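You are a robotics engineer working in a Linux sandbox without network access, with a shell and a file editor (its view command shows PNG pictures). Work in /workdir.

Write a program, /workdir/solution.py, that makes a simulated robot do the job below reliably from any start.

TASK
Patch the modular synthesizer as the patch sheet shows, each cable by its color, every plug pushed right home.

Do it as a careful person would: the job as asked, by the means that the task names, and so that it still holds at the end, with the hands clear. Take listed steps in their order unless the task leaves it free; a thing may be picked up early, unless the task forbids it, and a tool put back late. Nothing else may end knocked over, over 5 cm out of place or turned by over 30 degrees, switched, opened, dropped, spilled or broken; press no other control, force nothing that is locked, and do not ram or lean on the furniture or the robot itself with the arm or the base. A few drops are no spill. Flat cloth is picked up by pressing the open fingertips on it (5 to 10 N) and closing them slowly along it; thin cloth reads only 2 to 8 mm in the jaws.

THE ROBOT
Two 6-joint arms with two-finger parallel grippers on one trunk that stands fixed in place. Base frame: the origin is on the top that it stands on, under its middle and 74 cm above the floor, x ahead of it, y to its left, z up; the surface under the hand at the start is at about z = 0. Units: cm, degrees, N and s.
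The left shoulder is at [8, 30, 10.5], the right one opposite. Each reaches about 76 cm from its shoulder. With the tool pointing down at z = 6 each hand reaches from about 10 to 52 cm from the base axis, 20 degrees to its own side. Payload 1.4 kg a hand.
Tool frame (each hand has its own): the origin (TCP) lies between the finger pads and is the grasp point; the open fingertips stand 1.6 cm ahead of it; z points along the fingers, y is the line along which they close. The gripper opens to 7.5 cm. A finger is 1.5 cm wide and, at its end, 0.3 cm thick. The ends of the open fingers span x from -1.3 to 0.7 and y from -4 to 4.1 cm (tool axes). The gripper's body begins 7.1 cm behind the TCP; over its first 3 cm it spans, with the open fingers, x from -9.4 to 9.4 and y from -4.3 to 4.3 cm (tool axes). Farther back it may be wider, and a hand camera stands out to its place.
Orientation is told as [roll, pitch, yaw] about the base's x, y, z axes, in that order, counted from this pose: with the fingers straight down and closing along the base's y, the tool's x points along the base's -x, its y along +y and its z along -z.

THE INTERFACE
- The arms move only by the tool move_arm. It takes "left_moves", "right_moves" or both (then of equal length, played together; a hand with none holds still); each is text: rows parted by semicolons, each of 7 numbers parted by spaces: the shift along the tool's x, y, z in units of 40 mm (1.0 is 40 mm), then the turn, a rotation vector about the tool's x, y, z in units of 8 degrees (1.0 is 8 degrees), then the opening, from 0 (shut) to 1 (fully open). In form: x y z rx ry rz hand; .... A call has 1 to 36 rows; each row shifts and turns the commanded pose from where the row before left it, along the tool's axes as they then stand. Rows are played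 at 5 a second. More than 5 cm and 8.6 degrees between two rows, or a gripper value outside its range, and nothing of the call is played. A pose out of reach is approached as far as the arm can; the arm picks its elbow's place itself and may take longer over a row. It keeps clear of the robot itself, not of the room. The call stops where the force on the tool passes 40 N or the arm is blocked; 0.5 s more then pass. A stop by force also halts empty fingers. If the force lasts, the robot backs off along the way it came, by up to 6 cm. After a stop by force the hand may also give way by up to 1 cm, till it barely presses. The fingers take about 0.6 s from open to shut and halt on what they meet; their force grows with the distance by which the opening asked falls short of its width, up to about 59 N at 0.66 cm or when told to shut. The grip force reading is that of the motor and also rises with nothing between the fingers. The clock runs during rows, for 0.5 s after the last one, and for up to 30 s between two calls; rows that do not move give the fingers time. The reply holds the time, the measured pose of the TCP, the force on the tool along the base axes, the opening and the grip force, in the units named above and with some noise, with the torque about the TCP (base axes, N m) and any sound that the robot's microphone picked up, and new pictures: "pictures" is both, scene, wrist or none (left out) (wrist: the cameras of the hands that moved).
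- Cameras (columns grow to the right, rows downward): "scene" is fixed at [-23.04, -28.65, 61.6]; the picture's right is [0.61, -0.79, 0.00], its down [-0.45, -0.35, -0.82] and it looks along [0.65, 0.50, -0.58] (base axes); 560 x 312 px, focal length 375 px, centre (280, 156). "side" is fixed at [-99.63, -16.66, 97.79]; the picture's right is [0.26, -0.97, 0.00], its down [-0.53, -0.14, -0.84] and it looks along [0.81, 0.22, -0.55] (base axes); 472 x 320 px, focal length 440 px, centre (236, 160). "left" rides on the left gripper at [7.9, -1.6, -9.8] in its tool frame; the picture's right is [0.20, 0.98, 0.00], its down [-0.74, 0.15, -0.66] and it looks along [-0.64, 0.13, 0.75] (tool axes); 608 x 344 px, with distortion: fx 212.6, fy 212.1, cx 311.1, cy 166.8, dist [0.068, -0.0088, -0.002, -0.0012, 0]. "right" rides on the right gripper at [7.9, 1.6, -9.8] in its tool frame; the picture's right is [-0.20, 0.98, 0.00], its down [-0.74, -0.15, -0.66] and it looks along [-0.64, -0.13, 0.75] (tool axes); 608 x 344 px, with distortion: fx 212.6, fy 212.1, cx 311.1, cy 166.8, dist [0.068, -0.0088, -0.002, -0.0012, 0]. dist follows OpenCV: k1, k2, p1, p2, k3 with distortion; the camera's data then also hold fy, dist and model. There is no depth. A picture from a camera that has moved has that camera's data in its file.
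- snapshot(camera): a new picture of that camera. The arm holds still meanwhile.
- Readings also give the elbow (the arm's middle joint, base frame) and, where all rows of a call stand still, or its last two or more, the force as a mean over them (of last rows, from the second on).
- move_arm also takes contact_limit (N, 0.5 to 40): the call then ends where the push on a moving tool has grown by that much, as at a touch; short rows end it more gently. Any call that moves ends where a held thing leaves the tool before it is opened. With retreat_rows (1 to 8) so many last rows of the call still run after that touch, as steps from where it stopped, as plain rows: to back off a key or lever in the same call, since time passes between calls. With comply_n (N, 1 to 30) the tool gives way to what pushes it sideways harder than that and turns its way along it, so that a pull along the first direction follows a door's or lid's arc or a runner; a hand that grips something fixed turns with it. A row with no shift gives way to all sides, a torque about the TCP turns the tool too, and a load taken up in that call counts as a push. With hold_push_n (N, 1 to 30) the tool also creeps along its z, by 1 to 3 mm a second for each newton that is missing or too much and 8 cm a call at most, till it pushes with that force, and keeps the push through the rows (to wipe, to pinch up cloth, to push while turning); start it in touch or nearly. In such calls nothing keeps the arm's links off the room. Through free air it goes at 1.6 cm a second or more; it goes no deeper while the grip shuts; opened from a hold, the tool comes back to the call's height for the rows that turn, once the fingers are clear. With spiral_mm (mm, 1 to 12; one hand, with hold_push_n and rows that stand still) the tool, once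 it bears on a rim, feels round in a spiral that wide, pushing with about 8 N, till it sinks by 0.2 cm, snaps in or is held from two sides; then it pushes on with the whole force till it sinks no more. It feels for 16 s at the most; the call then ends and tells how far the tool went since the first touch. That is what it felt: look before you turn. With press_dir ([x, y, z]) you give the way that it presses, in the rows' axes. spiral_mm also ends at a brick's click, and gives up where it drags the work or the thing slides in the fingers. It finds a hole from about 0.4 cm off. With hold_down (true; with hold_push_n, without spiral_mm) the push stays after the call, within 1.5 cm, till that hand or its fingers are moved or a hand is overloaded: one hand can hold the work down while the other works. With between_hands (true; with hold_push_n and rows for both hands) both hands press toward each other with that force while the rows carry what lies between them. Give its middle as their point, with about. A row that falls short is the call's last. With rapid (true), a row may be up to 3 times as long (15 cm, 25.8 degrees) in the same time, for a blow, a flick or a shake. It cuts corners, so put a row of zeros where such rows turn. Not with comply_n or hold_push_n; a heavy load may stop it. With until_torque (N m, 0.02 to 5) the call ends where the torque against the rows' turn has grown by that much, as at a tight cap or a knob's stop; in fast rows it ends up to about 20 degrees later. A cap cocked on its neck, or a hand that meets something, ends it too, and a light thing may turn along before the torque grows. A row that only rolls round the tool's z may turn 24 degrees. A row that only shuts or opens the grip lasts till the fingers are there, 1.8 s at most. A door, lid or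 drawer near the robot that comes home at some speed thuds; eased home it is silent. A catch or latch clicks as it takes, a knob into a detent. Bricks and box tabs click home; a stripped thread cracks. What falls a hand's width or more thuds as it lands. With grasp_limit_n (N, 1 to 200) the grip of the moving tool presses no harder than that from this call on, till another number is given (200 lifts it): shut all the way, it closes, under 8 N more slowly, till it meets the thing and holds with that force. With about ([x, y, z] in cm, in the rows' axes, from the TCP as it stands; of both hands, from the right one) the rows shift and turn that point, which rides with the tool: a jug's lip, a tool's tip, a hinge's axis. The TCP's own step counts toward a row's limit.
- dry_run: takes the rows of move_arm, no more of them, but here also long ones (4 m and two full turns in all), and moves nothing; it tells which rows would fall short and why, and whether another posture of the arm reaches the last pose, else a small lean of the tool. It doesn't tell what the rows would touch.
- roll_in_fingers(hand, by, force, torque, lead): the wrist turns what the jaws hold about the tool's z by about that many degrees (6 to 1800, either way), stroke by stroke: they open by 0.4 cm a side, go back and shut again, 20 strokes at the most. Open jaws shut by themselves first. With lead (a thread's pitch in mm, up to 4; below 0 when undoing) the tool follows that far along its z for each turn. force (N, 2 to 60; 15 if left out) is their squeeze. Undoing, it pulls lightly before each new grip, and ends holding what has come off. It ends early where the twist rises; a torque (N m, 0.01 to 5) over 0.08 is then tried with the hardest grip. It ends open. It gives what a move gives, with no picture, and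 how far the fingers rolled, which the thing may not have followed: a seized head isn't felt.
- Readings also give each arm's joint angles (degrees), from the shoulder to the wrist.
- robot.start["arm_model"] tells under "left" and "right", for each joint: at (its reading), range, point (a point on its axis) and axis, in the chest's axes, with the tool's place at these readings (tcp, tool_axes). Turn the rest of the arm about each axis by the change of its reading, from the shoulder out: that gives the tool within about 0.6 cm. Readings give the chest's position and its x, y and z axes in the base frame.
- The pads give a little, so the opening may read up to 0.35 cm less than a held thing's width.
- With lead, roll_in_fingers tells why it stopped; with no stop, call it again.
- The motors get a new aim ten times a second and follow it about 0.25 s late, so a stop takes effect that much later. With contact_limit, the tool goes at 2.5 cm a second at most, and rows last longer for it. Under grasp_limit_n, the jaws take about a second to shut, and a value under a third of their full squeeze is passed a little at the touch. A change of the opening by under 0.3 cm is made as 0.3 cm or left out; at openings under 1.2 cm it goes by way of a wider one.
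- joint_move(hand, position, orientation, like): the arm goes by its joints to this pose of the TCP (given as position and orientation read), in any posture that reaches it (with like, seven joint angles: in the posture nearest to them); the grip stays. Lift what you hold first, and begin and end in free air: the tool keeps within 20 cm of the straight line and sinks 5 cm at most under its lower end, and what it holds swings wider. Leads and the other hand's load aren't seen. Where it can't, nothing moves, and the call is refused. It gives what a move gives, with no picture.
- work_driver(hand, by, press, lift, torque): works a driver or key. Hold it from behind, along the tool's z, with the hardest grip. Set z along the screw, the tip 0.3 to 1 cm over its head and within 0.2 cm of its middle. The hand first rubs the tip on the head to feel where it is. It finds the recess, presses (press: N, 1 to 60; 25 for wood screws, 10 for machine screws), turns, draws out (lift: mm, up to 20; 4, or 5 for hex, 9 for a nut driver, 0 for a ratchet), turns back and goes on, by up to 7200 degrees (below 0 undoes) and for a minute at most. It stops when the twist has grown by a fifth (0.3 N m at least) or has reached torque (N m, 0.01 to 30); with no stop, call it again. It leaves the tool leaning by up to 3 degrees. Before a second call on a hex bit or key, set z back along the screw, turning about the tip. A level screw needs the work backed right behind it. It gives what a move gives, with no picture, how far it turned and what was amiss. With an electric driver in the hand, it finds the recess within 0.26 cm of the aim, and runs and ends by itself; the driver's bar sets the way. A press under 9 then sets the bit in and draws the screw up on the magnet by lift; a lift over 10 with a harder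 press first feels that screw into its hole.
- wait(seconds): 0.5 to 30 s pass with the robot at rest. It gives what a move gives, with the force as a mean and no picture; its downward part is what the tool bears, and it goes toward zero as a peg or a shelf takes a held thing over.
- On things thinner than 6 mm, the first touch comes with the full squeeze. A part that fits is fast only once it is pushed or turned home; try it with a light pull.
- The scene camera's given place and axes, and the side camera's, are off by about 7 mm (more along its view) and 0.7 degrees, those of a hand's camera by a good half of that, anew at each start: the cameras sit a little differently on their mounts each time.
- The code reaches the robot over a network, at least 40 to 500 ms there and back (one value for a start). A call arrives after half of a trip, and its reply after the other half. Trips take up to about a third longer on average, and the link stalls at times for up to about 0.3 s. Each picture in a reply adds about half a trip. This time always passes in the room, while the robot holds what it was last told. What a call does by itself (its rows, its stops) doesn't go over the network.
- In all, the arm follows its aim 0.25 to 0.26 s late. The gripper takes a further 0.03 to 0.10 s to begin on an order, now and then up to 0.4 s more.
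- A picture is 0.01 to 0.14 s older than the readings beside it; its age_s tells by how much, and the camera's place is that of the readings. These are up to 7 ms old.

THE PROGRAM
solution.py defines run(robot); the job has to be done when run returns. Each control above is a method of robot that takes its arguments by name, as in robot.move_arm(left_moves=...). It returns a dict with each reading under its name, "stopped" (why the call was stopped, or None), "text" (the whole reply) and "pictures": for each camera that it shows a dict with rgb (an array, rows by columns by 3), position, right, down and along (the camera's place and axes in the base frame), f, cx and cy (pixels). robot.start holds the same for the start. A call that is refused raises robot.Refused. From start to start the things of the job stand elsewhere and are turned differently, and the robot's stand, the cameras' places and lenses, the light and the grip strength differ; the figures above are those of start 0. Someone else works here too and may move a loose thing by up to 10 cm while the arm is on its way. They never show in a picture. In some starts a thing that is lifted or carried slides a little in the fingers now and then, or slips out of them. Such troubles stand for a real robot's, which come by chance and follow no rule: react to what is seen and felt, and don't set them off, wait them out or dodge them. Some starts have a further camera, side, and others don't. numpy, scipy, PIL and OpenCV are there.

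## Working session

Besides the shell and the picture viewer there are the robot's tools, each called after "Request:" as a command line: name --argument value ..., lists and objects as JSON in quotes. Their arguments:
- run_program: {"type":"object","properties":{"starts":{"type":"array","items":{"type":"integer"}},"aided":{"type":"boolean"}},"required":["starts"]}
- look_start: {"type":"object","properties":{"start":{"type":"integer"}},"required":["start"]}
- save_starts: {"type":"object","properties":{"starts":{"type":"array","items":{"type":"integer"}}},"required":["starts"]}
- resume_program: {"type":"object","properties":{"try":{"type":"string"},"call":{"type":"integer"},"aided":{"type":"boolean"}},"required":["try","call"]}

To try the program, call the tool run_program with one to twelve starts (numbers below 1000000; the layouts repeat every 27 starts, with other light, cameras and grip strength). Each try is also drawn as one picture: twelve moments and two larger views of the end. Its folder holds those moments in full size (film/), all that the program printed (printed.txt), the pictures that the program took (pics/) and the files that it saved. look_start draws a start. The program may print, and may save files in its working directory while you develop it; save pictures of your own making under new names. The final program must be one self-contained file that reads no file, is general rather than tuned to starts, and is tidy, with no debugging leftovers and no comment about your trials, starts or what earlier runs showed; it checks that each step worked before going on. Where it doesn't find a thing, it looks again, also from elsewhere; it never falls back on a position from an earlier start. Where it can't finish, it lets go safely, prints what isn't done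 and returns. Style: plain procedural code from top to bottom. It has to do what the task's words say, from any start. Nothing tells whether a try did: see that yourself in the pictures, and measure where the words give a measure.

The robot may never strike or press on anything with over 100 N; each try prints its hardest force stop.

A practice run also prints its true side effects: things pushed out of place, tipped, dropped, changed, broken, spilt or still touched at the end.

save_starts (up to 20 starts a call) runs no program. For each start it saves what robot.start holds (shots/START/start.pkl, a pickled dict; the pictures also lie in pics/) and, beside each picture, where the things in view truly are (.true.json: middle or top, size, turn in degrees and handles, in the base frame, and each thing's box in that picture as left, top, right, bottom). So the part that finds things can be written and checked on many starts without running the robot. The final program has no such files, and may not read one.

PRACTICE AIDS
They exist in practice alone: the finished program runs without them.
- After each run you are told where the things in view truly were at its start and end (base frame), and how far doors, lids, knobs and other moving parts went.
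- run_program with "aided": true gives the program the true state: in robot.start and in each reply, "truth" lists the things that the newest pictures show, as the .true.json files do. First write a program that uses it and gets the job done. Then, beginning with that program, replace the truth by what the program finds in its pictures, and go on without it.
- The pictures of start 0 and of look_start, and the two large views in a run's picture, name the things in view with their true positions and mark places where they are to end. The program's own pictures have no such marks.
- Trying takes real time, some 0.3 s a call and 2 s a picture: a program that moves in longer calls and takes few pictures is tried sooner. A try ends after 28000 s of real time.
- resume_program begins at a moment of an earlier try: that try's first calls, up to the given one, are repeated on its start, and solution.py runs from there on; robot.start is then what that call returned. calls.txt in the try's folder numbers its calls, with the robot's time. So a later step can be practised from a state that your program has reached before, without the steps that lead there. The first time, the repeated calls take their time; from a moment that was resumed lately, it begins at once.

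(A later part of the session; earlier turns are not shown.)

```bash
cd /workdir && cat src/e_room.py src/f_calib.py
```

```text
# ---------------------------------------------------------------- keeping clear of things

# A finger's sections in tool axes: z, the x of its rear edge, its thickness.
FINGER = ((1.5, -0.3, 0.25), (0.7, -1.5, 0.4), (-0.3, -2.3, 0.55), (-1.4, -3.1, 0.75), (-3.2, -4.3, 1.55), (-5.3, -5.5, 2.4))
FINGER_FRONT = 0.35
FULL_GAP = 7.5
# Balls around the arm's links: the link, a place in its axes counted from its end, a radius with some to spare.
ARM_BALLS = np.array([(1, 0, 0, -13, 5), (1, 0, 0, 0, 5.5), (2, 0, 0, -24, 5), (2, 0, 0, -16, 4.5), (2, 0, 0, -8, 4.5),
                      (2, 0, 0, 0, 5), (3, -5.5, 0, 0, 4.2), (3, 0, 0, 0, 4.2)])


def other(arm):
    return RIGHT if arm is LEFT else LEFT


@lru_cache(maxsize=128)
def hand_balls(side, gap):
    """Balls (x, y, z, radius) in tool axes that stand for the fingers, and those for the rest of the hand."""
    fingers = [(x, sign * (gap + thick) / 2, z - min(thick / 2, 0.2), thick / 2) for z, rear, thick in FINGER
               for x in (FINGER_FRONT - thick / 2, rear + thick / 2) for sign in (1, -1)]
    body = [(x, y, -8.3, 2.1) for x in (-7.6, -4.2, -0.8) for y in (-2.7, 0, 2.7)]
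    body += [(-9.1, y, -6.9, 0.8) for y in (-3.6, 0, 3.6)] + [(-4.4, 0, -12.3, 3.8)]
    camera = [(x, -1.6 * side * x / 8.5, -10.9, r) for x, r in ((1.5, 1.1), (3.5, 1.1), (5.5, 1.1), (8.5, 2.0))]
    return np.array(fingers), np.array(body + camera)


def robot_balls(arm, q, gap):
    """Centres and radii of the balls of the fingers, the hand and the arm, in this order."""
    places, frames = chain(arm, q)
    own = np.vstack(hand_balls(arm.side, round(gap, 1)))
    links = ARM_BALLS[:, 0].astype(int)
    on_hand = places[..., 5:, :] + own[:, :3] @ np.swapaxes(frames[..., 5, :, :], -1, -2)
    on_arm = places[..., links, :] + np.einsum("...kab,kb->...ka", frames[..., links, :, :], ARM_BALLS[:, 1:4])
    return np.float32(np.concatenate([on_hand, on_arm], -2)), np.float32(np.r_[own[:, 3], ARM_BALLS[:, 4]])


def box_distance(local, low, high):
    excess = [np.maximum(low[k] - local[..., k], local[..., k] - high[k]) for k in range(3)]
    outside = np.sqrt(sum(np.maximum(e, 0) ** 2 for e in excess))
    return outside + np.minimum(np.maximum(np.maximum(excess[0], excess[1]), excess[2]), 0)


def rod_distance(points, start, end):
    offsets, way = points - np.float32(start), np.float32(end) - np.float32(start)
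    along, span = offsets @ way, float(way @ way) + 1e-9
    share = np.clip(along / span, 0, 1)
    return np.sqrt(np.maximum(np.einsum("...a,...a", offsets, offsets) - share * (2 * along - share * span), 0))


def in_axes(plane, points):
    return (points - np.float32(plane[0])) @ np.float32(plane[1])


def synth_distance(points):
    local = in_axes(world.panel, points)
    case = box_distance(local, (-20.3, -6.8, -9), (20.3, 6.8, 0))
    return np.minimum(case, box_distance(local, (-18, 4.1, -9), (18, 5.9, 1.5)))


def room_distance(points, wall):
    """Distance to the synthesizer, the sheet and the wall behind it, and the robot's pole."""
    local = in_axes(world.room, points)
    leaning = in_axes(((0, 7.5, -PANEL_HEIGHT), about_axis(0, -31)), local)
    return np.minimum.reduce([synth_distance(points), wall - local[..., 1],
                              box_distance(leaning, (-24, 0, -10), (24, 30, 32)),
                              rod_distance(points, (0, 0, 0), (0, 0, 7)) - 5.2,
                              rod_distance(points, (0, 0, 7), (-13, 0, 60)) - 3.5])


def arm_rods(arm):
    """An arm as obstacles for the other, generously."""
    places, frames = chain(arm, arm.q)
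    tool = places[5] + np.array([[-1, 0, -1], [-4.4, 0, -8], [8.5, 0, -10.7]]) @ frames[5].T
    return [(arm.base * [1, 1, 0], arm.base, 7), (places[0], places[1], 7), (places[1], places[2], 9),
            (places[2], tool[1], 10), (tool[1], tool[0], 7.5), (tool[1], tool[2], 4)]


def jack_place(jack):
    return on_plane(world.panel, JACK_UV[jack])


def standing_rods(skip=None):
    """The plugs that stand in their jacks, as obstacles."""
    return [(jack_place(jack), jack_place(jack) + UP * 3.4, 0.6) for jack in world.filled if jack != skip]


def clearance(arm, q, gap, rods, on_table=False):
    """The least distance of the arm to the room and to rods, for one posture or many."""
    centres, radii = robot_balls(arm, q, gap)
    height = centres[..., 2].copy()
    height[..., :4 * len(FINGER)] += 9 * on_table
    distance = np.minimum(room_distance(centres, arm.wall), height)
    for start, end, radius in rods:
        distance = np.minimum(distance, rod_distance(centres, start, end) - radius)
    hand = slice(0, -len(ARM_BALLS))
    own_base = rod_distance(centres[..., hand, :], arm.base * [1, 1, 0], arm.base + UP * 3) - 7 - radii[hand]
    wrist_out = ((centres[..., -1, :] - arm.base) * heading(q[..., 0])).sum(-1) - 4
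    return np.minimum.reduce([(distance - radii).min(-1), own_base.min(-1), wrist_out])


def among_cords(arm, q):
    """How deep the hand is in the space where cords lie or arch over the panel."""
    p = tool_pose(arm, q)[0]
    depth = (10 if arm.held is None else 20) - p[..., 2]
    if world.filled:
        depth = np.maximum(depth, -box_distance(in_axes(world.panel, p), (-27, -16, -20), (27, 14, 18)))
    return np.maximum(depth, 0)


def effort(a, b):
    """The rows that a joint move takes, roughly."""
    return length((b - a) * [0.22, 0.2, 0.17, 0.12, 0.12, 0.12])


def between(a, b, count):
    return a + (b - a) * np.linspace(0, 1, count + 1)[1:, None]


def waypoints(arm, ends):
    """Postures that a way between two ends might lead through."""
    p, R = tool_pose(arm, ends)
    inward = unit((arm.base - p) * [1, 1, 0])
    raised = [joints_of(arm, p + UP * up + inward * back, R) for up, back in ((6, 0), (12, 0), (12, 8), (20, 4), (6, 10))]
    tucked = [ends * [1, 0, 0, 0, 0.5, 0.5] + [0, *bend, 0, 0] for bend in ((-15, 85, 75), (-35, 110, 60), (0, 60, 75))]
    strewn = world.dice.uniform(ends.min(0) - 35, ends.max(0) + 35, (30, 6))
    return np.clip(np.vstack([*raised, *tucked, strewn]), JOINT_LOW + 4, JOINT_HIGH - 4)


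def plan_path(arm, start, goal):
    """Postures that lead from start to goal clear of everything and, where it can be done, of the cords."""
    ends, rods = np.array([start, goal]), standing_rods() + arm_rods(other(arm))
    margins = np.minimum(clearance(arm, ends, arm.width, rods) - 0.4, 2.5)
    vias = waypoints(arm, ends)
    nodes = np.vstack([ends, vias[clearance(arm, vias, arm.width, rods) > 2.5]])
    steps = effort(nodes[:, None], nodes)
    sweep = nodes[:, None, None] + (nodes - nodes[:, None])[:, :, None] * np.linspace(0.1, 0.9, 5)[:, None]
    costs = steps * (1 + 0.35 * among_cords(arm, sweep).mean(-1)) + 1.5
    checked = set()
    while True:
        total, after = dijkstra(costs, indices=1, return_predecessors=True)
        if np.isinf(total[0]):
            return None
        route = [0]
        while route[-1] != 1:
            route.append(after[route[-1]])
        unchecked = [edge for edge in zip(route, route[1:]) if edge not in checked]
        if not unchecked:
            return list(nodes[route[1:]])
        a, b = unchecked[0]
        checked.add((a, b))
        path = between(nodes[a], nodes[b], int(steps[a, b] * 2.5) + 2)
        wanted = np.minimum(margins[:, None] + 0.3 * effort(ends[:, None], path), 2.5).min(0)
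        if (clearance(arm, path, arm.width, rods) < wanted).any():
            costs[a, b] = costs[b, a] = 0


# ---------------------------------------------------------------- calibration
# A Kalman filter holds the panel's x, y and yaw and, for each arm, how the truth differs from the readings: for each
# joint an offset, its give under load, its backlash and a passing error; then the camera's mount and the arm's base.

PASSING = np.array([0.1, 0.1, 0.12, 0.25, 0.25, 0.25])
ARM_GUESS = np.r_[[0] * 6, 0, 0.02, 0.04, 0.16, 0.3, 0.1, 0.13, 0, 0, 0.2, 0.13, 0.13, [0] * 17]
ARM_DOUBT = np.r_[1, 1, 1, 3, 2, 2.5, 0.01, 0.03, 0.04, 0.1, 0.3, 0.2, [0.08] * 6, PASSING, [0.25] * 3, [0.3] * 3,
                  1.2, 1.2, 0.3, 0.6, 0.6]
JOINT_PART, PASSING_PART, MOUNT_PART, BASE_PART = slice(0, 24), slice(18, 24), slice(24, 30), slice(30, 35)


def set_state(state):
    world.state = state
    world.panel = level_plane(*state[:3])
    for arm in ARMS:
        mount, base = state[arm.states[MOUNT_PART]], state[arm.states[BASE_PART]]
        arm.base, arm.axes = arm.drawn.base + base[:3], turn([*base[3:], 0])
        arm.mount = arm.drawn.mount[0] + mount[:3], turn(mount[3:]) @ arm.drawn.mount[1]


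def joint_terms(arm, q, way):
    load = gravity_torques(arm, q)
    return np.hstack([np.eye(6), np.diag(load), np.diag(np.clip(load / 0.15 - way, -1, 1)), np.eye(6)])


def true_joints(arm):
    return arm.q + joint_terms(arm, arm.q, arm.way) @ world.state[arm.states[JOINT_PART]]


def as_read(arm, q):
    """The readings at which the arm, coming from where it is, has a true posture."""
    way = np.clip(arm.way + (q - true_joints(arm)) / 0.08, -1, 1)
    return q - joint_terms(arm, q + arm.q - true_joints(arm), way) @ world.state[arm.states[JOINT_PART]]


def true_pose(arm):
    return tool_pose(arm, true_joints(arm))


def hand_camera(arm):
    p, R = true_pose(arm)
    return {"p": p + R @ arm.mount[0], "R": R @ arm.mount[1]}


def forget_passing(arm, travelled):
    kept, fresh = np.ones(len(world.state)), np.zeros(len(world.state))
    kept[arm.states[PASSING_PART]] = np.exp(-travelled / 8 - travelled.sum() / 60 - 0.01)
    fresh[arm.states[PASSING_PART]] = PASSING ** 2
    world.doubt = world.doubt * np.outer(kept, kept) + np.diag(fresh * (1 - kept ** 2))
    world.state = world.state * kept


def learn_from(arm, view):
    """Updates the filter with the panel's marks in a hand camera's view."""
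    uv, pixels = view["marks"]
    prior = world.state
    probed = np.r_[0:3, arm.states[:6], arm.states[MOUNT_PART], arm.states[BASE_PART]]
    spread = np.eye(len(prior))[probed]
    spread[3:9, arm.states[JOINT_PART]] = joint_terms(arm, arm.q, arm.way)

    def expected(state):
        set_state(state)
        return project(dict(view, **hand_camera(arm)), on_plane(world.panel, uv)).ravel()

    state = prior
    for _ in range(2):
        now = expected(state)
        slopes = np.column_stack([expected(state + step) - now for step in np.eye(len(prior))[probed] * 0.01]) @ spread / 0.01
        gain = np.linalg.solve(slopes @ world.doubt @ slopes.T + 0.4 ** 2 * np.eye(len(now)), slopes @ world.doubt).T
        state = prior + gain @ (pixels.ravel() - now + slopes @ (state - prior))
    set_state(state)
    world.doubt = world.doubt - gain @ slopes @ world.doubt
    world.doubt = (world.doubt + world.doubt.T) / 2
```

```bash
cd /workdir && cat src/g_move.py src/h_look.py
```

```text
# ---------------------------------------------------------------- moving

FRICTION = np.array([0.35, 1.3, 1.1, 1.35, 1.1, 1.1])  # degrees by which a joint trails its aim, to begin with
FINE = np.array([0.06, 0.06, 0.08, 0.12, 0.12, 0.3])  # degrees within which a joint counts as there


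def take_reply(reply):
    world.reply = reply
    for arm in ARMS:
        R = Rotation.from_euler("xyz", reply[f"{arm.name}_orientation"], degrees=True).as_matrix() @ TOOL_DOWN
        q = joints_of(arm.drawn, np.array(reply[f"{arm.name}_position"], float), R)
        if arm.q is not None:
            forget_passing(arm, np.maximum(np.abs(q - arm.q) - 0.1, 0))
        arm.q, arm.width = q, reply[f"{arm.name}_grip_width"]


def rows_between(arm, a, b, speed):
    """Postures from a to b, close enough for one row each."""
    count = 1
    while True:
        path = between(a, b, count)
        p, R = tool_pose(arm, np.vstack([a, path]))
        turned = length(turn_of(np.swapaxes(R[:-1], 1, 2) @ R[1:]))
        excess = max(length(np.diff(p, axis=0)).max() / 4.6, turned.max() / 8.2) / speed
        if excess <= 1:
            return list(path)
        count = max(count + 1, int(count * excess))


def play(arm, aims, speed=1.0, picture=False):
    """Commands the joints through aims; tells whether all of it was played."""
    aims = [arm.aim, *np.clip(aims, JOINT_LOW - [0, 25, 0, 0, 6, 0], JOINT_HIGH + [0, 0, 0, 0, 6, 0])]
    path = [q for a, b in zip(aims, aims[1:]) for q in rows_between(arm, a, b, speed)]
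    world.heard = ""
    while path:
        part, path = path[:36], path[36:]
        p, R = tool_pose(arm, np.array([arm.aim, *part]))
        shifts = np.einsum("nab,na->nb", R[:-1], np.diff(p, axis=0)) / 4
        turns = turn_of(np.swapaxes(R[:-1], 1, 2) @ R[1:]) / 8
        rows = "; ".join(" ".join(f"{x:.5f}" for x in (*s, *t, arm.gap / FULL_GAP)) for s, t in zip(shifts, turns))
        reply = world.robot.move_arm(**{f"{arm.name}_moves": rows}, pictures="wrist" if picture and not path else "none")
        take_reply(reply)
        world.heard += str(reply.get("heard") or "")
        arm.aim = part[-1]
        if reply["stopped"] or "out of reach" in reply["text"]:
            arm.aim, arm.in_step = arm.q, False
            return False
    return True


def get_in_step(arm):
    """After a stop the robot's commanded pose isn't known exactly; a joint move sets it anew."""
    if arm.in_step:
        return
    q = np.clip(arm.q, JOINT_LOW + 1, JOINT_HIGH - 1)
    p, R = tool_pose(arm.drawn, q)
    orientation = Rotation.from_matrix(R @ TOOL_DOWN).as_euler("xyz", degrees=True)
    try:
        take_reply(world.robot.joint_move(hand=arm.name, position=p.tolist(), orientation=orientation.tolist(),
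                                          like=list(world.reply[f"{arm.name}_joint angles"])))
        arm.aim, arm.in_step = q, True
    except world.robot.Refused:
        pass


def at_ease(arm, q):
    """The aim at which the joints stay at the readings q."""
    return q + arm.lag.mean(0)


def follow(arm, path, speed=1.0, picture=False, learn=True):
    """Leads the joints' readings along path, with each aim ahead by what the joint's friction takes."""
    start, at, way, aims = arm.q, arm.q, np.zeros(6), [at_ease(arm, arm.q)]
    for q in path:
        moving = np.abs(q - at) > FINE
        way = np.where(moving, np.sign(q - at), way)
        lag = np.where(way > 0, arm.lag[1], arm.lag[0])
        if np.abs(q - at).max() > 4:
            aims.append(np.where(moving, at + lag, aims[-1]))
        aims.append(np.where(moving, q + lag, aims[-1]))
        arm.way = np.clip(arm.way + np.where(moving, q - at, 0) / 0.15, -1, 1)
        at = np.where(moving, q, at)
    if not play(arm, [*aims[1:], aims[-1], aims[-1], at_ease(arm, path[-1])], speed, picture):
        raise RuntimeError("the arm was stopped")
    if learn:
        stuck = np.abs(arm.q - start) < np.minimum(FINE, np.abs(at - start) / 2)
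        change = 0.7 * np.clip(at - arm.q + 0.1 * way * stuck, -0.5, 0.5)
        arm.lag = np.clip(arm.lag + change * [way < 0, way > 0], [-2.5 * FRICTION, -FRICTION], [FRICTION, 2.5 * FRICTION])


def line_to(arm, p, R):
    """Readings along the straight way of the tool from where it is to a true pose."""
    here, axes = true_pose(arm)
    swing = turn_of(R @ axes.T)
    shares = between(0, 1, int(max(length(p - here) / 1.2, length(swing) / 4)) + 1)
    path = joints_of(arm, here + (p - here) * shares, np.array([turn(swing * s) for s in shares]) @ axes)
    if joint_room(path[-1]) < -1:
        raise RuntimeError("a pose is out of reach")
    return [as_read(arm, q) for q in path]


def nudge(arm, point, shift, picture=False):
    """Shifts a point of the hand a little, by the three joints that do it most finely."""
    joints = [1, 3, 4]
    reach = np.array([joint_torques(arm, true_joints(arm), point, axis)[joints] for axis in np.eye(3)]) * np.radians(100)
    change = np.zeros(6)
    change[joints] = np.linalg.solve(reach.T @ reach + 1e-4 * np.eye(3), reach.T @ shift)
    follow(arm, [as_read(arm, true_joints(arm) + change)], picture=picture)


def grip(arm, gap, picture=False):
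    arm.gap = gap
    play(arm, [arm.aim], picture=picture)


def travel(arm, goals, picture=False):
    """Goes through free air to the first of the true postures that there is a way to, and returns its index."""
    get_in_step(arm)
    for index, goal in enumerate(goals):
        path = plan_path(arm, true_joints(arm), goal)
        if path:
            follow(arm, [as_read(arm, q) for q in path], picture=picture)
            return index
    raise RuntimeError("found no free way")


def park(arm):
    """Folds an arm away from the work."""
    yaw, shoulder, elbow, pitch = grid(np.arange(-75, 91, 15) * arm.side, (-45, -25), (80, 95, 110), (55, 80))
    q = np.column_stack([yaw, shoulder, elbow, pitch, 0 * yaw, 0 * yaw])
    away = np.minimum(length((tool_pose(arm, q)[0] - on_plane(world.panel, (0, -15)))[:, :2]), 60)
    cramped = np.maximum(4 - clearance(arm, q, arm.width, arm_rods(other(arm))), 0)
    travel(arm, q[np.argsort(10 * cramped + among_cords(arm, q) + 0.4 * effort(q, arm.q) - away)[:60]])
    arm.parked = True


def take_turn(arm):
    """Only one arm works at a time."""
    if not other(arm).parked:
        park(other(arm))
    arm.parked = False


# ---------------------------------------------------------------- looking

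def hand_outline(arm, view):
    """Where in its own camera's picture the hand is not."""
    own = dict(view, p=arm.mount[0], R=arm.mount[1])
    free = np.ones(view["grey"].shape, np.uint8)
    shapes = [[(x, y, z) for x in (-4, 1.2) for y in np.linspace(-4.7, 4.7, 7) for z in (-6.0, -8.5)]]
    for sign, pair in product((1, -1), zip(FINGER, FINGER[1:] + ((-6.9, -5.5, 2.4),))):
        shapes.append([(x, sign * (arm.width / 2 + y), z) for z, rear, thick in pair for x in (FINGER_FRONT, rear) for y in (0, thick)])
    for shape in shapes:
        cv2.fillConvexPoly(free, cv2.convexHull(np.round(project(own, shape)).astype(np.int32)), 0)
    return cv2.erode(free, np.ones((3, 3), np.uint8))


def snapshot(name):
    return view_of(name, world.robot.snapshot(camera=name)["pictures"][name])


def hand_view(arm):
    """What the hand's camera shows now, from where the filter believes it to be."""
    picture = world.reply["pictures"].get(arm.name)
    view = dict(view_of(arm.name, picture) if picture else snapshot(arm.name), **hand_camera(arm))
    return dict(view, free=hand_outline(arm, view))


def see(arm):
    """The hand camera's view; where it shows the panel, the calibration is brought up to date with it."""
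    view = hand_view(arm)
    fitted = register(view, world.panel, (0.5, 1.0) if arm.calibrated else (3, 5))
    if fitted is None:
        return view
    learn_from(arm, fitted)
    arm.calibrated = True
    return dict(fitted, **hand_camera(arm))


def find_panel(view):
    """How well the panel matches where it matches best, all over the table, and its x, y and yaw there."""
    matches = [(*best_shift(view, level_plane(45, -8, yaw), 35, 0.5), yaw) for yaw in range(-165, -14, 3)]
    score, shift, yaw = max(matches, key=lambda match: match[0])
    return score, np.r_[on_plane(level_plane(45, -8, yaw), shift)[:2], yaw]


def look_postures(arm, target, distances, elevations):
    """Postures, and the camera's places, from which it has the target in the free part of its picture."""
    bearing = azimuth_of(target - arm.base)
    distance, elevation, azimuth, spin = grid(distances, elevations, bearing + np.arange(0, 360, 30), np.arange(0, 360, 30))
    sight = pointing(azimuth, 90 - elevation, spin)
    R = sight @ about_axis(1, 20)
    place = target - sight[..., 2] * distance[:, None]
    q = joints_of(arm, place - R @ arm.mount[0], R)
    fit = np.flatnonzero(joint_room(q) > 8)
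    fit = fit[clearance(arm, q[fit], arm.width, standing_rods()) > 3]
    return q[fit], place[fit]
```

```bash
cd /workdir && cat src/i_plug.py src/j_plan.py src/x_start.py
```

```text
# ---------------------------------------------------------------- seeing plugs
# A plug is six numbers: the middle of its body, and the direction in which its pin points.

TIP = 2.75  # from the body's middle to the pin's tip
PIN = 1.4
PLUG_RADIUS = 0.6
HUES = {"red": 4, "yellow": 43, "green": 128, "blue": 218}
COLOURS = (*HUES, "white")
# Half of a plug's outline: along its axis, across, ahead on an end's ellipse; the normal across and ahead; a weight.
HALF_OUTLINE = np.float32([(s, 0.6, 0, 1, 0, 1) for s in np.linspace(-1.15, 1.15, 6)]
                          + [(1.35, 0.42, 0.43, 0, 1, 1.2), (1.35, 0.29, 0.52, 0, 1, 1.2), (-1.35, 0.52, -0.3, 0, -1, 0.6),
                             (-1.7, 0.35, 0, 1, 0, 0.8), (-2.0, 0.3, 0, 1, 0, 0.8), (-2.3, 0.25, 0, 1, 0, 0.7),
                             (-2.9, 0.18, 0, 1, 0, 0.5), (-3.3, 0.18, 0, 1, 0, 0.3)]
                          + [(s, 0.175, 0, 1, 0, 0.4) for s in (1.7, 2.0, 2.3)])
OUTLINE = np.vstack([HALF_OUTLINE, HALF_OUTLINE * np.float32([1, -1, 1, -1, 1, 1])])
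ON_PIN = OUTLINE[:, 0] > 1.5


def table_points(view, pixels, height):
    sight = rays(view, pixels)
    return view["p"] + sight * ((view["p"][2] - height) / np.maximum(-sight[..., 2:], 0.02))


def balanced(view):
    """The picture with the colour cast taken out, by the grey of the table."""
    if "balanced" not in view:
        rows, columns = np.mgrid[4:view["grey"].shape[0]:8, 4:view["grey"].shape[1]:8]
        spots = table_points(view, np.stack([columns, rows], -1), 0)
        table = (length(spots - [30, 0, 0]) < 50) & (spots[..., 0] > 0) & (in_axes(world.room, spots)[..., 1] < 5)
        table &= (view["free"][rows, columns] > 0) & (view["grey"][rows, columns] > 25) & (synth_distance(spots) > 4)
        if table.sum() > 150:
            colours = view["rgb"][rows, columns][table] + 1.0
            world.balance[view["name"]] = np.median(colours / colours.mean(1, keepdims=True), 0)
        view["balanced"] = view["rgb"] / np.float32(world.balance.get(view["name"], 1))
    return view["balanced"]


def tint(view, colour):
    """How much each pixel looks like plastic of a colour, from 0 to 1."""
    if colour not in view:
        hue, saturation, value = cv2.split(cv2.cvtColor(blur(balanced(view), 0.6), cv2.COLOR_RGB2HSV))
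        if colour == "white":
            light = value * (1 - saturation)
            size = int(np.clip(2.6 * view["lens"][0] / max(view["p"][2] - 5, 10), 9, 55))
            around = cv2.morphologyEx(blur(value, 1.5), cv2.MORPH_OPEN, np.ones((size, size), np.uint8))
            view[colour] = np.clip(np.log((light + 15) / (around + 15)) / 0.5 - 0.2, 0, 1) * np.clip(2.2 - 5 * saturation, 0, 1)
        else:
            off = np.abs((hue - HUES[colour] + 180) % 360 - 180) / (1.8 if colour in ("green", "blue") else 1)
            view[colour] = np.clip((saturation * value / (value + 12) - 0.2) / 0.25, 0, 1) * np.clip((24 - off) / 10, 0, 1)
    return view[colour]


def behind_synth(eye, points):
    """Whether the synthesizer's case hides points from an eye."""
    start, way = in_axes(world.panel, eye), (points - eye) @ world.panel[1] + 1e-9
    low, high = (np.array([-20.3, -6.8, -9]) - start) / way, (np.array([20.3, 6.8, -0.1]) - start) / way
    return np.maximum(np.minimum(low, high).max(-1), 0) < np.minimum(np.maximum(low, high).min(-1), 1)


def outline_pixels(view, plugs, reach):
    """For each plug, the pixels that lie by reach (cm) inside and outside the points of its outline."""
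    middles, ways = np.float32(plugs[:, :3]), np.float32(plugs[:, 3:])
    sight = unit(middles - view["p"])
    across = unit(np.cross(ways, sight))
    ahead = np.cross(sight, across)
    frames = np.stack([ways, across, ahead * np.abs((ways * sight).sum(-1, keepdims=True))], 1)
    points = middles[:, None] + OUTLINE[:, :3] @ frames
    normals = OUTLINE[:, 3:5] @ np.stack([across, ahead], 1)
    inward = np.where(OUTLINE[:, 4] == 0, np.minimum(reach, np.abs(OUTLINE[:, 1])), reach)
    return project(view, points - normals * inward[:, None]), project(view, points + normals * reach)


def likeness(view, colour, plugs, sharp=False):
    """How well each plug fits the view, up to about 1: by areas of colour, or by sharp edges."""
    pixel = float(length(plugs[:, :3].mean(0) - view["p"])) / view["lens"][0]
    inside, outside = outline_pixels(view, plugs, 0.9 * pixel if sharp else max(0.2, pixel))
    seen = sample(view["free"], inside) * sample(view["free"], outside)
    own = sample(tint(view, colour), inside)
    if sharp:
        step = length(sample(balanced(view), inside) - sample(balanced(view), outside))
        evidence = 2 * step / (step + 50) * np.where(ON_PIN, 0.8, 0.3 + 0.7 * own)
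    else:
        evidence = (1.3 * own - 0.3 - sample(tint(view, colour), outside)) * ~ON_PIN
        opposite = np.roll(np.where(seen, evidence, 1), len(HALF_OUTLINE), 1)
        evidence = 0.4 * evidence + 0.6 * np.minimum(evidence, opposite)
    return (seen * evidence) @ OUTLINE[:, 5] / OUTLINE[~ON_PIN, 5].sum() * ~behind_synth(view["p"], plugs[:, :3])


def implausibility(plugs):
    """A penalty for plugs that reach into the table or the synthesizer, and a small one for those off the table."""
    ends = plugs[:, None, :3] + plugs[:, None, 3:] * np.array([TIP, 1.35, -1.35])[:, None]
    sunk = np.maximum([0, 0.45, 0.45] - np.minimum(ends[..., 2], synth_distance(ends)), 0).max(1)
    return 0.3 * sunk + 0.06 * np.tanh(np.abs(ends[:, 1:, 2] - PLUG_RADIUS).sum(1) / 0.8)


def climb(score, start, spread, rounds=7, count=120):
    """Seeks the best of some numbers near a start by drawing ever closer around the best so far."""
    best, top, covariance = start, -np.inf, np.diag(np.square(spread))
    for _ in range(rounds):
        trials = np.vstack([best, world.dice.multivariate_normal(best, covariance, count, method="cholesky")])
        scores = score(trials)
        elite = trials[np.argsort(-scores)[:count // 8]]
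        covariance = 0.25 * covariance + 0.75 * (elite - best).T @ (elite - best) / len(elite)
        best, top = elite[0], scores.max()
    return best, top


def normal_plugs(numbers):
    return np.concatenate([numbers[..., :3], unit(numbers[..., 3:])], -1)


def fit_plug(views, colour, plug, spread, sharp=False):
    """The plug near a given one that fits the views best, and how well."""
    def score(trials):
        plugs = normal_plugs(trials)
        return np.mean([likeness(view, colour, plugs, sharp) for view in views], 0) - implausibility(plugs)

    best, top = climb(score, plug, np.repeat(spread, 3))
    return normal_plugs(best), top


def blob_pixels(view, colour):
    """The middles of patches of a colour that are about as thick as a plug."""
    thickness = cv2.distanceTransform(np.uint8(tint(view, colour) > 0.45) * view["free"], cv2.DIST_L2, 5)
    smooth = blur(thickness, 2.5)
    pixels = np.argwhere((smooth >= cv2.dilate(smooth, np.ones((7, 7), np.uint8))) & (thickness > 1.3))[:, ::-1]
    if not len(pixels):
        return pixels
    spots = table_points(view, pixels, PLUG_RADIUS)
    radii = thickness[pixels[:, 1], pixels[:, 0]] * length(spots - view["p"]) / view["lens"][0]
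    likely = (radii > 0.3) & (radii < 2.2) & (length(spots - [25, 0, 0]) < 85)
    return pixels[likely]


def sphere_directions(count):
    heights = np.linspace(-1, 1, count + 2)[1:-1]
    return heading(137.5 * np.arange(count)) * np.sqrt(1 - heights ** 2)[:, None] + UP * heights[:, None]


def find_plugs(views, colour, near=None, reach=99, flat=False):
    """The loose plugs of a colour that the last view shows, fitted to all views: (plug, likeness), the best first."""
    view, trials = views[-1], []
    level = heading(np.arange(0, 360, 15))
    for pixel in blob_pixels(view, colour):
        spot = table_points(view, pixel, PLUG_RADIUS)
        plugs = [np.hstack([spot + level * along, level]) for along in (-0.4, 0.4)]
        if not flat:
            ways = sphere_directions(70)
            spots = spot - unit(spot - view["p"]) * np.arange(0.5, length(spot - view["p"]) - 9, 0.7)[:, None]
            spots = spots[(spots[:, 2] < 13) & (synth_distance(spots) > 0.3) & (synth_distance(spots) < 12)]
            plugs += [np.hstack([np.tile(place, (len(ways), 1)), ways]) for place in spots]
        plugs = np.vstack(plugs)
        plugs = plugs[(room_distance(plugs[:, :3], 21) > 0.2) & (length(plugs[:, :3] - (spot if near is None else near)) < reach)]
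        if len(plugs):
            scores = np.mean([likeness(v, colour, plugs) for v in views], 0) - implausibility(plugs)
            best = np.argmax(scores)
            turned = np.argmax(scores - 9 * (plugs[:, 3:] @ plugs[best, 3:] > 0.3))
            trials += [(plugs[i], scores[i]) for i in (best, turned) if scores[i] > 0.05]
    trials.sort(key=lambda trial: -trial[1])
    fits = sorted((fit_plug(views, colour, plug, (0.3, 0.15)) for plug, _ in trials[:8]), key=lambda fit: -fit[1])
    found = []
    for plug, score in fits:
        seated = any(rod_distance(plug[:3], *rod[:2]) < 1.1 for rod in standing_rods())
        if score > 0.35 and not seated and all(rod_distance(plug[:3], p[:3] - 2 * p[3:], p[:3] + 2 * p[3:]) > 1 for p, _ in found):
            found.append((plug, score))
    return found


# ---------------------------------------------------------------- choosing grasps and insertions
# A grasp's slant is the angle between fingers and plug. The tool leans by as much when the plug stands in a jack.

PINCH = np.array([-0.35, 0, 0.8])  # where the plug's axis passes between the pads, in tool axes
LEAD = 0.8  # from there on to the middle of the plug's body
USEFUL_SLANTS = (12, 20, 28, 36, 44, 52, 57, 62)
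ANY_SLANTS = tuple(s for s in range(-130, 131, 10) if abs(s) > 5)
FREE_DEPTH = 0.65  # so far the pin slides into a jack before it meets the spring
LAG_LIMIT = np.array([8.8, 8.8, 8.8, 11.8, 11.8, 11.8])  # degrees; a joint that trails more counts as blocked
FIRM = 30.0  # N


def held_at(slant):
    way = about_axis(1, slant)[..., 2]
    return np.concatenate([PINCH + LEAD * way, way], -1)


def grasp_pose(plug, slant, spin, gap):
    """Tool poses that have a plug between the pads, and how far the table makes them stay short of it."""
    way = plug[3:]
    level = unit(np.cross(UP, way) + 1e-6)
    R = np.column_stack([np.cross(level, way), level, way]) @ about_axis(2, spin) @ about_axis(1, -np.asarray(slant))
    p = plug[:3] - way * LEAD - R @ PINCH
    fingers = hand_balls(1, gap)[0]
    lowest = (p[..., 2:] + R[..., 2, :] @ fingers[:, :3].T - fingers[:, 3]).min(-1)
    short = np.maximum(-0.05 - lowest, 0)
    return p + UP * short[..., None], R, short


def way_out(R):
    """The direction, upwards for the most part, in which open fingers leave a plug."""
    return unit(UP - R[..., 1] * R[..., 2, 1, None] - 0.4 * R[..., 2])


def plug_rod(plug):
    return plug[:3] + plug[3:] * 1.2, plug[:3] - plug[3:] * 1.6, PLUG_RADIUS


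def grasps(arm, plug, slants, rods, gap):
    """The ways in which an arm can take a plug: their slants, spins, costs, and postures some way off."""
    slant, spin = grid(slants, np.arange(0, 360, 7.5))
    p, R, short = grasp_pose(plug, slant, spin, gap)
    q, gate = joints_of(arm, p, R), joints_of(arm, p + 5 * way_out(R), R)
    room = np.minimum(joint_room(q), joint_room(gate) + 2)
    fit = np.flatnonzero((room > 2.5) & (short < 0.35) & (R[:, 2, 2] < -0.3))
    clear = np.minimum(clearance(arm, q[fit], gap, rods, on_table=True), clearance(arm, gate[fit], gap, rods) - 0.5)
    cost = 4 * np.maximum(1 - clear, 0) + 0.2 * np.maximum(10 - room[fit], 0) + 5 * short[fit] + 0.01 * np.abs(q[fit, 4])
    fit, cost = fit[clear > 0.1], cost[clear > 0.1]
    return slant[fit], spin[fit], cost, gate[fit]


def upright_pose(held, tip, azimuth):
    """Tool poses that stand the held plug upright with its tip at a place."""
    way = held[3:]
    side = unit([0, 1, 0] - way * way[1])
    R = pointing(azimuth, 0) @ np.array([np.cross(side, way), side, way])
    return tip - R @ (held[:3] + TIP * way), R


def strength(arm, q, point):
    """With how many newtons the arm can push down at a point."""
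    return (LAG_LIMIT * STIFFNESS / (np.abs(joint_torques(arm, q, point, -UP)) + 1e-6)).min(-1)


def pushing_slant(arm, jack, azimuths):
    """For each azimuth, the slant at which a plug is best pushed home, and the force that is to be had there."""
    slants, rods, forces = np.array([14, 19, 24, 29, 34, 40]), standing_rods(jack), []
    for slant in slants:
        place = jack_place(jack)
        deep, high = (joints_of(arm, *upright_pose(held_at(slant), place - UP * depth, azimuths)) for depth in (PIN, -2))
        fit = (joint_room(deep) > 5) & (joint_room(high) > 2) & (clearance(arm, deep, 2.6, rods) > 0.2)
        forces.append(np.minimum(strength(arm, deep, place), FIRM + 0.01 * slant) * fit)
    return slants[np.argmax(forces, 0)], np.max(forces, 0)


def insertions(arm, held, jack):
    """The azimuths from which an arm can put the held plug into a jack, and their costs, the best first."""
    place, rods = jack_place(jack), standing_rods(jack)
    facing = azimuth_of(world.panel[1][:, 1])
    azimuth = facing + np.arange(-80, 81, 8)
    p, R = upright_pose(held, place - UP * FREE_DEPTH, azimuth)
    q, gate = joints_of(arm, p, R), joints_of(arm, p + UP * 5, R)
    room = np.minimum(joint_room(q), joint_room(gate) + 2)
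    clear = np.minimum(clearance(arm, q, 2.6, rods), clearance(arm, gate, 1.2, rods) - 0.5)
    force = pushing_slant(arm, jack, azimuth)[1]
    sight = place + (p + UP + R @ arm.mount[0] - place)[:, None] * np.linspace(0.1, 0.9, 17)[:, None]
    hidden = sum(rod_distance(sight, a, b + UP * 2).min(1) < 1.1 for a, b, _ in rods)
    cost = (4 * np.maximum(1 - clear, 0) + 0.2 * np.maximum(10 - room, 0) + 0.5 * np.maximum(FIRM - force, 0) + 1.5 * hidden
            + 0.025 * np.abs(q[:, 4]) + 0.02 * np.abs(azimuth - facing))
    order = [i for i in np.argsort(cost) if room[i] > 3 and clear[i] > 0.2 and force[i] > 17]
    return azimuth[order], cost[order]


def insertion_costs(arm, jack):
    """What it costs an arm to insert a plug that it holds at each useful slant."""
    costs = {slant: insertions(arm, held_at(slant), jack)[1] for slant in USEFUL_SLANTS}
    return {slant: cost[0] + 0.05 * abs(slant - 24) for slant, cost in costs.items() if len(cost)}


# ---------------------------------------------------------------- the job

def begin(robot):
    """Takes stock of the robot and finds the panel in the fixed cameras' pictures."""
    world.robot, world.dice, world.filled, world.balance = robot, np.random.default_rng(1), {}, {}
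    for index, arm in enumerate(ARMS):
        arm.drawn = SimpleNamespace(base=np.array([6, 30 * arm.side, 10.5]), axes=np.eye(3))
        arm.states = 3 + index * len(ARM_DOUBT) + np.arange(len(ARM_DOUBT))
        arm.q, arm.held, arm.parked, arm.in_step, arm.calibrated = None, None, False, True, False
        arm.lag, arm.way = np.array([-FRICTION, FRICTION]), np.zeros(6)
    take_reply(robot.start)
    for arm in ARMS:
        p, R = tool_pose(arm.drawn, arm.q)
        view = view_of(arm.name, robot.start["pictures"][arm.name])
        arm.drawn.mount = (view["p"] - p) @ R, R.T @ view["R"]
        arm.aim, arm.gap = arm.q, min(arm.width, FULL_GAP)
    fixed = [view_of(name, picture) for name, picture in robot.start["pictures"].items() if name in ("scene", "side")]
    _, place = max((find_panel(view) for view in fixed), key=lambda match: match[0])
    set_state(np.r_[place, ARM_GUESS, ARM_GUESS])
    world.doubt = np.diag(np.r_[3, 3, 2.5, ARM_DOUBT, ARM_DOUBT] ** 2)
    world.room = world.panel
    for arm in ARMS:
        centres, radii = robot_balls(arm, arm.q, FULL_GAP)
        arm.wall = max(21.0, float((in_axes(world.room, centres)[:, 1] + radii).max()))
```

```bash
cd /workdir && cat dev/lib.py dev/wrap.py dev/build.py dev/fake.py dev/x1.py dev/t18.py dev/t16.py
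```

```text
import glob,pickle,json,time,sys
import numpy as np
np.set_printoptions(suppress=True,linewidth=200,precision=2)
for f in sorted(glob.glob('/workdir/src/[a-y]_*.py')): exec(compile(open(f).read(),f,'exec'))
from sheet import montage
def load(s): return pickle.load(open(f'/workdir/shots/{s}/start.pkl','rb'))
def truth(s):
    T={}
    for f in glob.glob(f'/workdir/shots/{s}/pics/*true.json'):
        for t in json.load(open(f))['things']: T[t['name'],tuple(t['centre'])]=t
    return list(T.values())
def show(ims,cols=3,scale=1,labels=None): cv2.imwrite('/workdir/view/m.png',montage([i[...,::-1] if i.ndim==3 else np.dstack([i]*3) for i in ims],cols,scale,labels))
def runlog(d):
    """calls of a logged run, with pictures loaded lazily"""
    import os
    d=d if d.startswith('/') else glob.glob(f'/workdir/runs/{d}*')[0]
    L=pickle.load(open(d+'/log.pkl','rb')); files=sorted(f for f in glob.glob(d+'/pics/*.png') if not os.path.basename(f).startswith('000'))
    files.sort(key=lambda f:int(os.path.basename(f).split('_')[0])); k=0
    for e in L:
        if e[0]=='call':
            for n,p in e[3].get('pictures',{}).items():
                assert files[k].endswith(n+'.png'),(files[k],n); p['file']=files[k]; k+=1
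    return L
def withrgb(p): return p if 'rgb' in p else dict(p,rgb=cv2.imread(p['file'])[...,::-1])
def replay(name,upto=10**9):
    """runs the filter over a logged run; yields (call number, view, reply)"""
    L=runlog(name); begin(Fake(L[0][1])); n=0
    for e in L[1:]:
        if e[0]!='call': continue
        n+=1; r=e[3]
        if n>upto: return
        if 'clock' in r:
            before=[a.q for a in ARMS]; take_reply(dict(r,pictures={}))
            for a,b in zip(ARMS,before): a.way=np.clip(a.way+(a.q-b)/0.3,-1,1)
        for a in ARMS:
            if a.name in r.get('pictures',{}):
                world.reply['pictures']={a.name:withrgb(r['pictures'][a.name])}; yield n,a,r
exec(open('/workdir/dev/fake.py').read())
def draw_plug(im,view,plug,col=(255,0,255),k=1,off=(0,0)):
    a,_=outline_pixels(view,plug[None],0.)
    for p in np.vstack([a[0],project(view,(plug[:3]+TIP*plug[3:])[None])]): cv2.circle(im,tuple(np.round((p-off+.5)*k*8-4).astype(int).tolist()),8,col,-1,cv2.LINE_AA,3)
def crop_plug(view,plugs,half=45,k=3,gain=1):
    c=np.clip(np.round(project(view,plugs[0][None,:3])[0]).astype(int),half,np.array(view['grey'].shape[::-1])-half)-half
    im=cv2.resize(np.uint8(255*(view['rgb'][c[1]:c[1]+2*half,c[0]:c[0]+2*half]/255.)**(1/gain)),None,fx=k,fy=k,interpolation=cv2.INTER_CUBIC)
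    for p,col in zip(plugs,((255,0,255),(0,255,255),(0,255,0))): draw_plug(im,view,p,col,k,c)
    return im
def loadview(v,f):
    rgb=np.ascontiguousarray(cv2.imread(f)[...,::-1]); return dict(v,rgb=rgb,grey=rgb.astype(np.float32).mean(2))

# ======== dev wrapper
import pickle as _pk, time as _tm, traceback as _tb, os as _os
np.set_printoptions(suppress=True, precision=2, linewidth=200)
_LOG = []
_OUT = [None]
def note(*a):
    if _OUT[0] is None: _OUT[0] = open('notes.txt', 'w')
    print(f'[{sum(1 for e in _LOG if e[0] == "call")} t{world.reply["clock"]:.0f}]', *a, file=_OUT[0], flush=True)
def keep(tag, **k): _LOG.append(('keep', tag, k))
class _Proxy:
    def __init__(s, r): s.r = r; s.start = r.start; s.Refused = r.Refused; _LOG.append(('start', r.start))
    def __getattr__(s, n):
        def f(**k):
            try: r = getattr(s.r, n)(**k)
            except s.r.Refused as e:
                _LOG.append(('call', n, k, {'refused': str(e)})); note('REFUSED', n, e); raise
            c = dict(r); c['pictures'] = {a: {x: y for x, y in p.items() if x != 'rgb'} for a, p in r.get('pictures', {}).items()}
            if not c['pictures']: c.pop('truth', None)
            _LOG.append(('call', n, k, c))
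            if r.get('stopped') or 'out of reach' in r.get('text',''): note('STOP', r['stopped'], [l for l in r['text'].split('\n') if 'out of reach' in l])
            if r.get('heard'): note('heard', r['heard'])
            return r
        return f
def dump(): _pk.dump(_LOG, open('log.pkl', 'wb'))
_run = run
def run(robot):
    t = _tm.process_time()
    try: _run(_Proxy(robot))
    except Exception:
        note(_tb.format_exc()); print('CRASH', _tb.format_exc()[-150:])
    dump(); print('cpu', round(_tm.process_time() - t), 'calls', sum(1 for e in _LOG if e[0] == 'call'))
import sys,glob
parts=[open(f).read() for f in sorted(glob.glob('/workdir/src/[a-y]_*.py'))]
main=sys.argv[1] if len(sys.argv)>1 else 'final'
if main=='final': txt=''.join(parts)+open('/workdir/src/z_run.py').read()
else: txt=''.join(parts)+open(main).read()+open('/workdir/dev/wrap.py').read()+''.join(open(f).read() for f in sys.argv[2:])
open('/workdir/solution.py','w').write(txt.rstrip()+'\n'); compile(txt,'s','exec'); print(len(txt.split('\n')),'lines')
# kinematic stand-in for dry checks
class Fake:
    class Refused(Exception): pass
    def __init__(s,st):
        s.start=st; s.P={h:(np.array(st[h+'_position']),Rotation.from_euler('xyz',st[h+'_orientation'],degrees=True).as_matrix()@TOOL_DOWN) for h in ("left","right")}; s.w={h:7.49 for h in ("left","right")}; s.t=0; s.n=0
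    def rep(s):
        r=dict(s.start); r['text']=''; r['clock']=s.t; s.n+=1
        for h,(p,R) in s.P.items():
            r[h+'_position']=p; r[h+'_orientation']=Rotation.from_matrix(R@TOOL_DOWN).as_euler('xyz',degrees=True); r[h+'_grip_width']=s.w[h]
        return r
    def snapshot(s,camera): return {'pictures':s.start['pictures']}
    def move_arm(s,pictures=None,**k):
        for a,t in k.items():
            h=a.split('_')[0]; p,R=s.P[h]; rows=t.split(';'); assert len(rows)<=36
            for row in rows:
                v=np.array(row.split(),float); assert length(v[:3])*4<=5 and length(v[3:6])*8<=8.6
                p,R=p+R@v[:3]*4,R@turn(v[3:6]*8); s.t+=.2; s.w[h]=v[6]*7.5
            s.P[h]=p,R; s.t+=.5
        return s.rep()
def run(robot):
    begin(robot)
    order=sorted(arms,key=lambda h:length(arm_base(h)-world.panel[0]))
    park(order[1])
    for hand,n in zip(order,(36,16)):
        for k in range(n):
            for _ in range(20):
                target=on_plane(world.panel,[world.dice.uniform(-14,14),-2])
                q,pl=look_postures(hand,target,[world.dice.uniform(17,32) if k>2 else 30],[world.dice.uniform(25,85) if k>2 else 60])
                if len(q): break
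            else: continue
            ok=clearance(hand,q,7.5)>4.5
            if not ok.any(): continue
            q=q[ok]; i=np.argmin(effort(q,arms[hand].q)*(0.3 if k>2 else 5)+world.dice.uniform(0,10,len(q)))
            try:
                travel(hand,[q[i]],picture=True)
                keep('view',hand=hand,q=arms[hand].q,goal=q[i],aim=arms[hand].aim,lag=arms[hand].lag.copy())
                note(hand,'travel miss',arms[hand].q-q[i])
                if k%3==0:
                    goal=arms[hand].q+world.dice.normal(0,0.7,6)
                    for j in range(4):
                        follow(hand,[goal]); note('   settle',arms[hand].q-goal)
                        if (np.abs(arms[hand].q-goal)<1.5*FINE).all(): break
                    hand_view(hand); keep('view',hand=hand,q=arms[hand].q,goal=goal,aim=arms[hand].aim,lag=arms[hand].lag.copy())
            except RuntimeError as e: note('ERR',e)
        note(hand,'lag',arms[hand].lag.ravel())
        park(hand)
from lib import *
PATCH={'yellow':(0,2),'red':(2,4),'green':(1,6),'blue':(4,8),'white':(6,9)}
direct=0; t0=time.time()
for s in range(27):
    st=load(s); begin(Fake(st)); T=truth(s); sy=[t for t in T if 'synth' in t['name']]
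    if sy: set_state(np.r_[sy[0]['centre'][:2],sy[0]['yaw'],world.state[3:]])
    line=f'{s:2d} {world.state[2]:4.0f}'
    for c,(o,i) in PATCH.items():
        P=[np.r_[np.array(t['centre'])-.2*heading(t['yaw']-90),heading(t['yaw']-90)] for t in T if t['name']==c+' plug']
        best=99; anyc=99; who='-'
        ic={a.name:insertion_costs(a,('out',o)) for a in ARMS}
        for a in ARMS:
            for k,p in enumerate(P):
                rods=[plug_rod(x) for j,x in enumerate(P) if j!=k]
                if ic[a.name]:
                    sl,sp,co,g=grasps(a,p,list(ic[a.name]),rods,3.0)
                    if len(sl):
                        v=min(co+[ic[a.name][x] for x in sl])
                        if v<best: best=v; who=a.name[0]
                sl,sp,co,g=grasps(a,p,ANY_SLANTS,rods,3.0)
                if len(sl): anyc=min(anyc,co.min())
        world.filled[('out',o)]=c
        second=[insertion_costs(a,('in',i)) for a in ARMS]
        world.filled[('in',i)]=c; direct+=best<99
        f=lambda d,k: f'{d[k]:.0f}' if k in d else '-'
        line+=f' | {c[0]} {who}{best:2.0f} {anyc:2.0f} o{f(ic["left"],57)}/{f(ic["right"],57)} i{f(second[0],28)}/{f(second[1],28)}'
    print(line)
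print(direct,time.time()-t0)
from lib import *
TR={'022_start0':(41.3,10.8,-135),'022_start1':(46.5,-9.4,-39),'022_start5':(49.9,1.1,-91)}
crops=[]; labs=[]; good=[]
for name,tr in TR.items():
    V,state=pickle.load(open(name+'.pkl','rb')); begin(Fake(runlog(name)[0][1])); set_state(state); tp=level_plane(*tr); t0=time.time(); E=[]; miss=0; tot=0; false=0; n=0
    def conv(p): return world.panel[0]+world.panel[1]@(tp[1].T@(np.array(p)-tp[0]))
    allT={}
    for _,_,_,T in V:
        for t in T:
            if 'plug' in t['name']: allT[tuple(t['centre'])]=t
    for k,v,f,T in V[8:46:2]:
        v=loadview(v,f)
        for c in COLOURS:
            tt=[]
            for t in allT.values():
                if t['name']==c+' plug':
                    w=heading(t['yaw']-90+state[2]-tr[2]); tt.append(np.r_[conv(t['centre'])+w*(2.55-TIP),w])
            found=find_plugs([v],c,flat=True); n+=1
            used=set()
            for p,s in found:
                i=np.argmin([length(p[:3]-t[:3]) for t in tt]); d=length(p[:3]-tt[i][:3]); a=angle_between(p[3:],tt[i][3:]); dist=length(p[:3]-v['p'])
                if d>2.5 or a>40:
                    false+=1
                    if s>0.45 and dist<45: crops.append(crop_plug(v,[p],30,3)); labs.append(f'F {c} {s:.2f} {a:.0f}')
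                else: used.add(i); E.append([(p[:3]-tt[i][:3])@tt[i][3:],(p[:3]-tt[i][:3])@np.cross(UP,tt[i][3:]),p[2],a,s,dist]); good.append(crop_plug(v,[p,fit_plug([v],c,p,(.08,.04),True)[0]],30,3)) if dist<34 else 0
            for i,t in enumerate(tt):
                px=project(v,t[None,:3]+np.array([[-2.3],[0],[1.4]])*t[3:]); vis=sample(v['free'],px).all() and not behind_synth(v['p'],t[:3]) and length(t[:3]-v['p'])<40
                tot+=vis
                if vis and i not in used: miss+=1; crops.append(crop_plug(v,[t],30,3)); labs.append(f'M {c} {length(t[:3]-v["p"]):.0f}')
    E=np.array(E); near=E[:,5]<40; print(name,'vis',tot,'miss',miss,'false',false,'found',len(E),'near',E[near].mean(0),E[near].std(0),E[near,4].min(),'time',(time.time()-t0)/n)
show(crops[:20]+good[:20],10,1,labs[:20]+['']*20)
```

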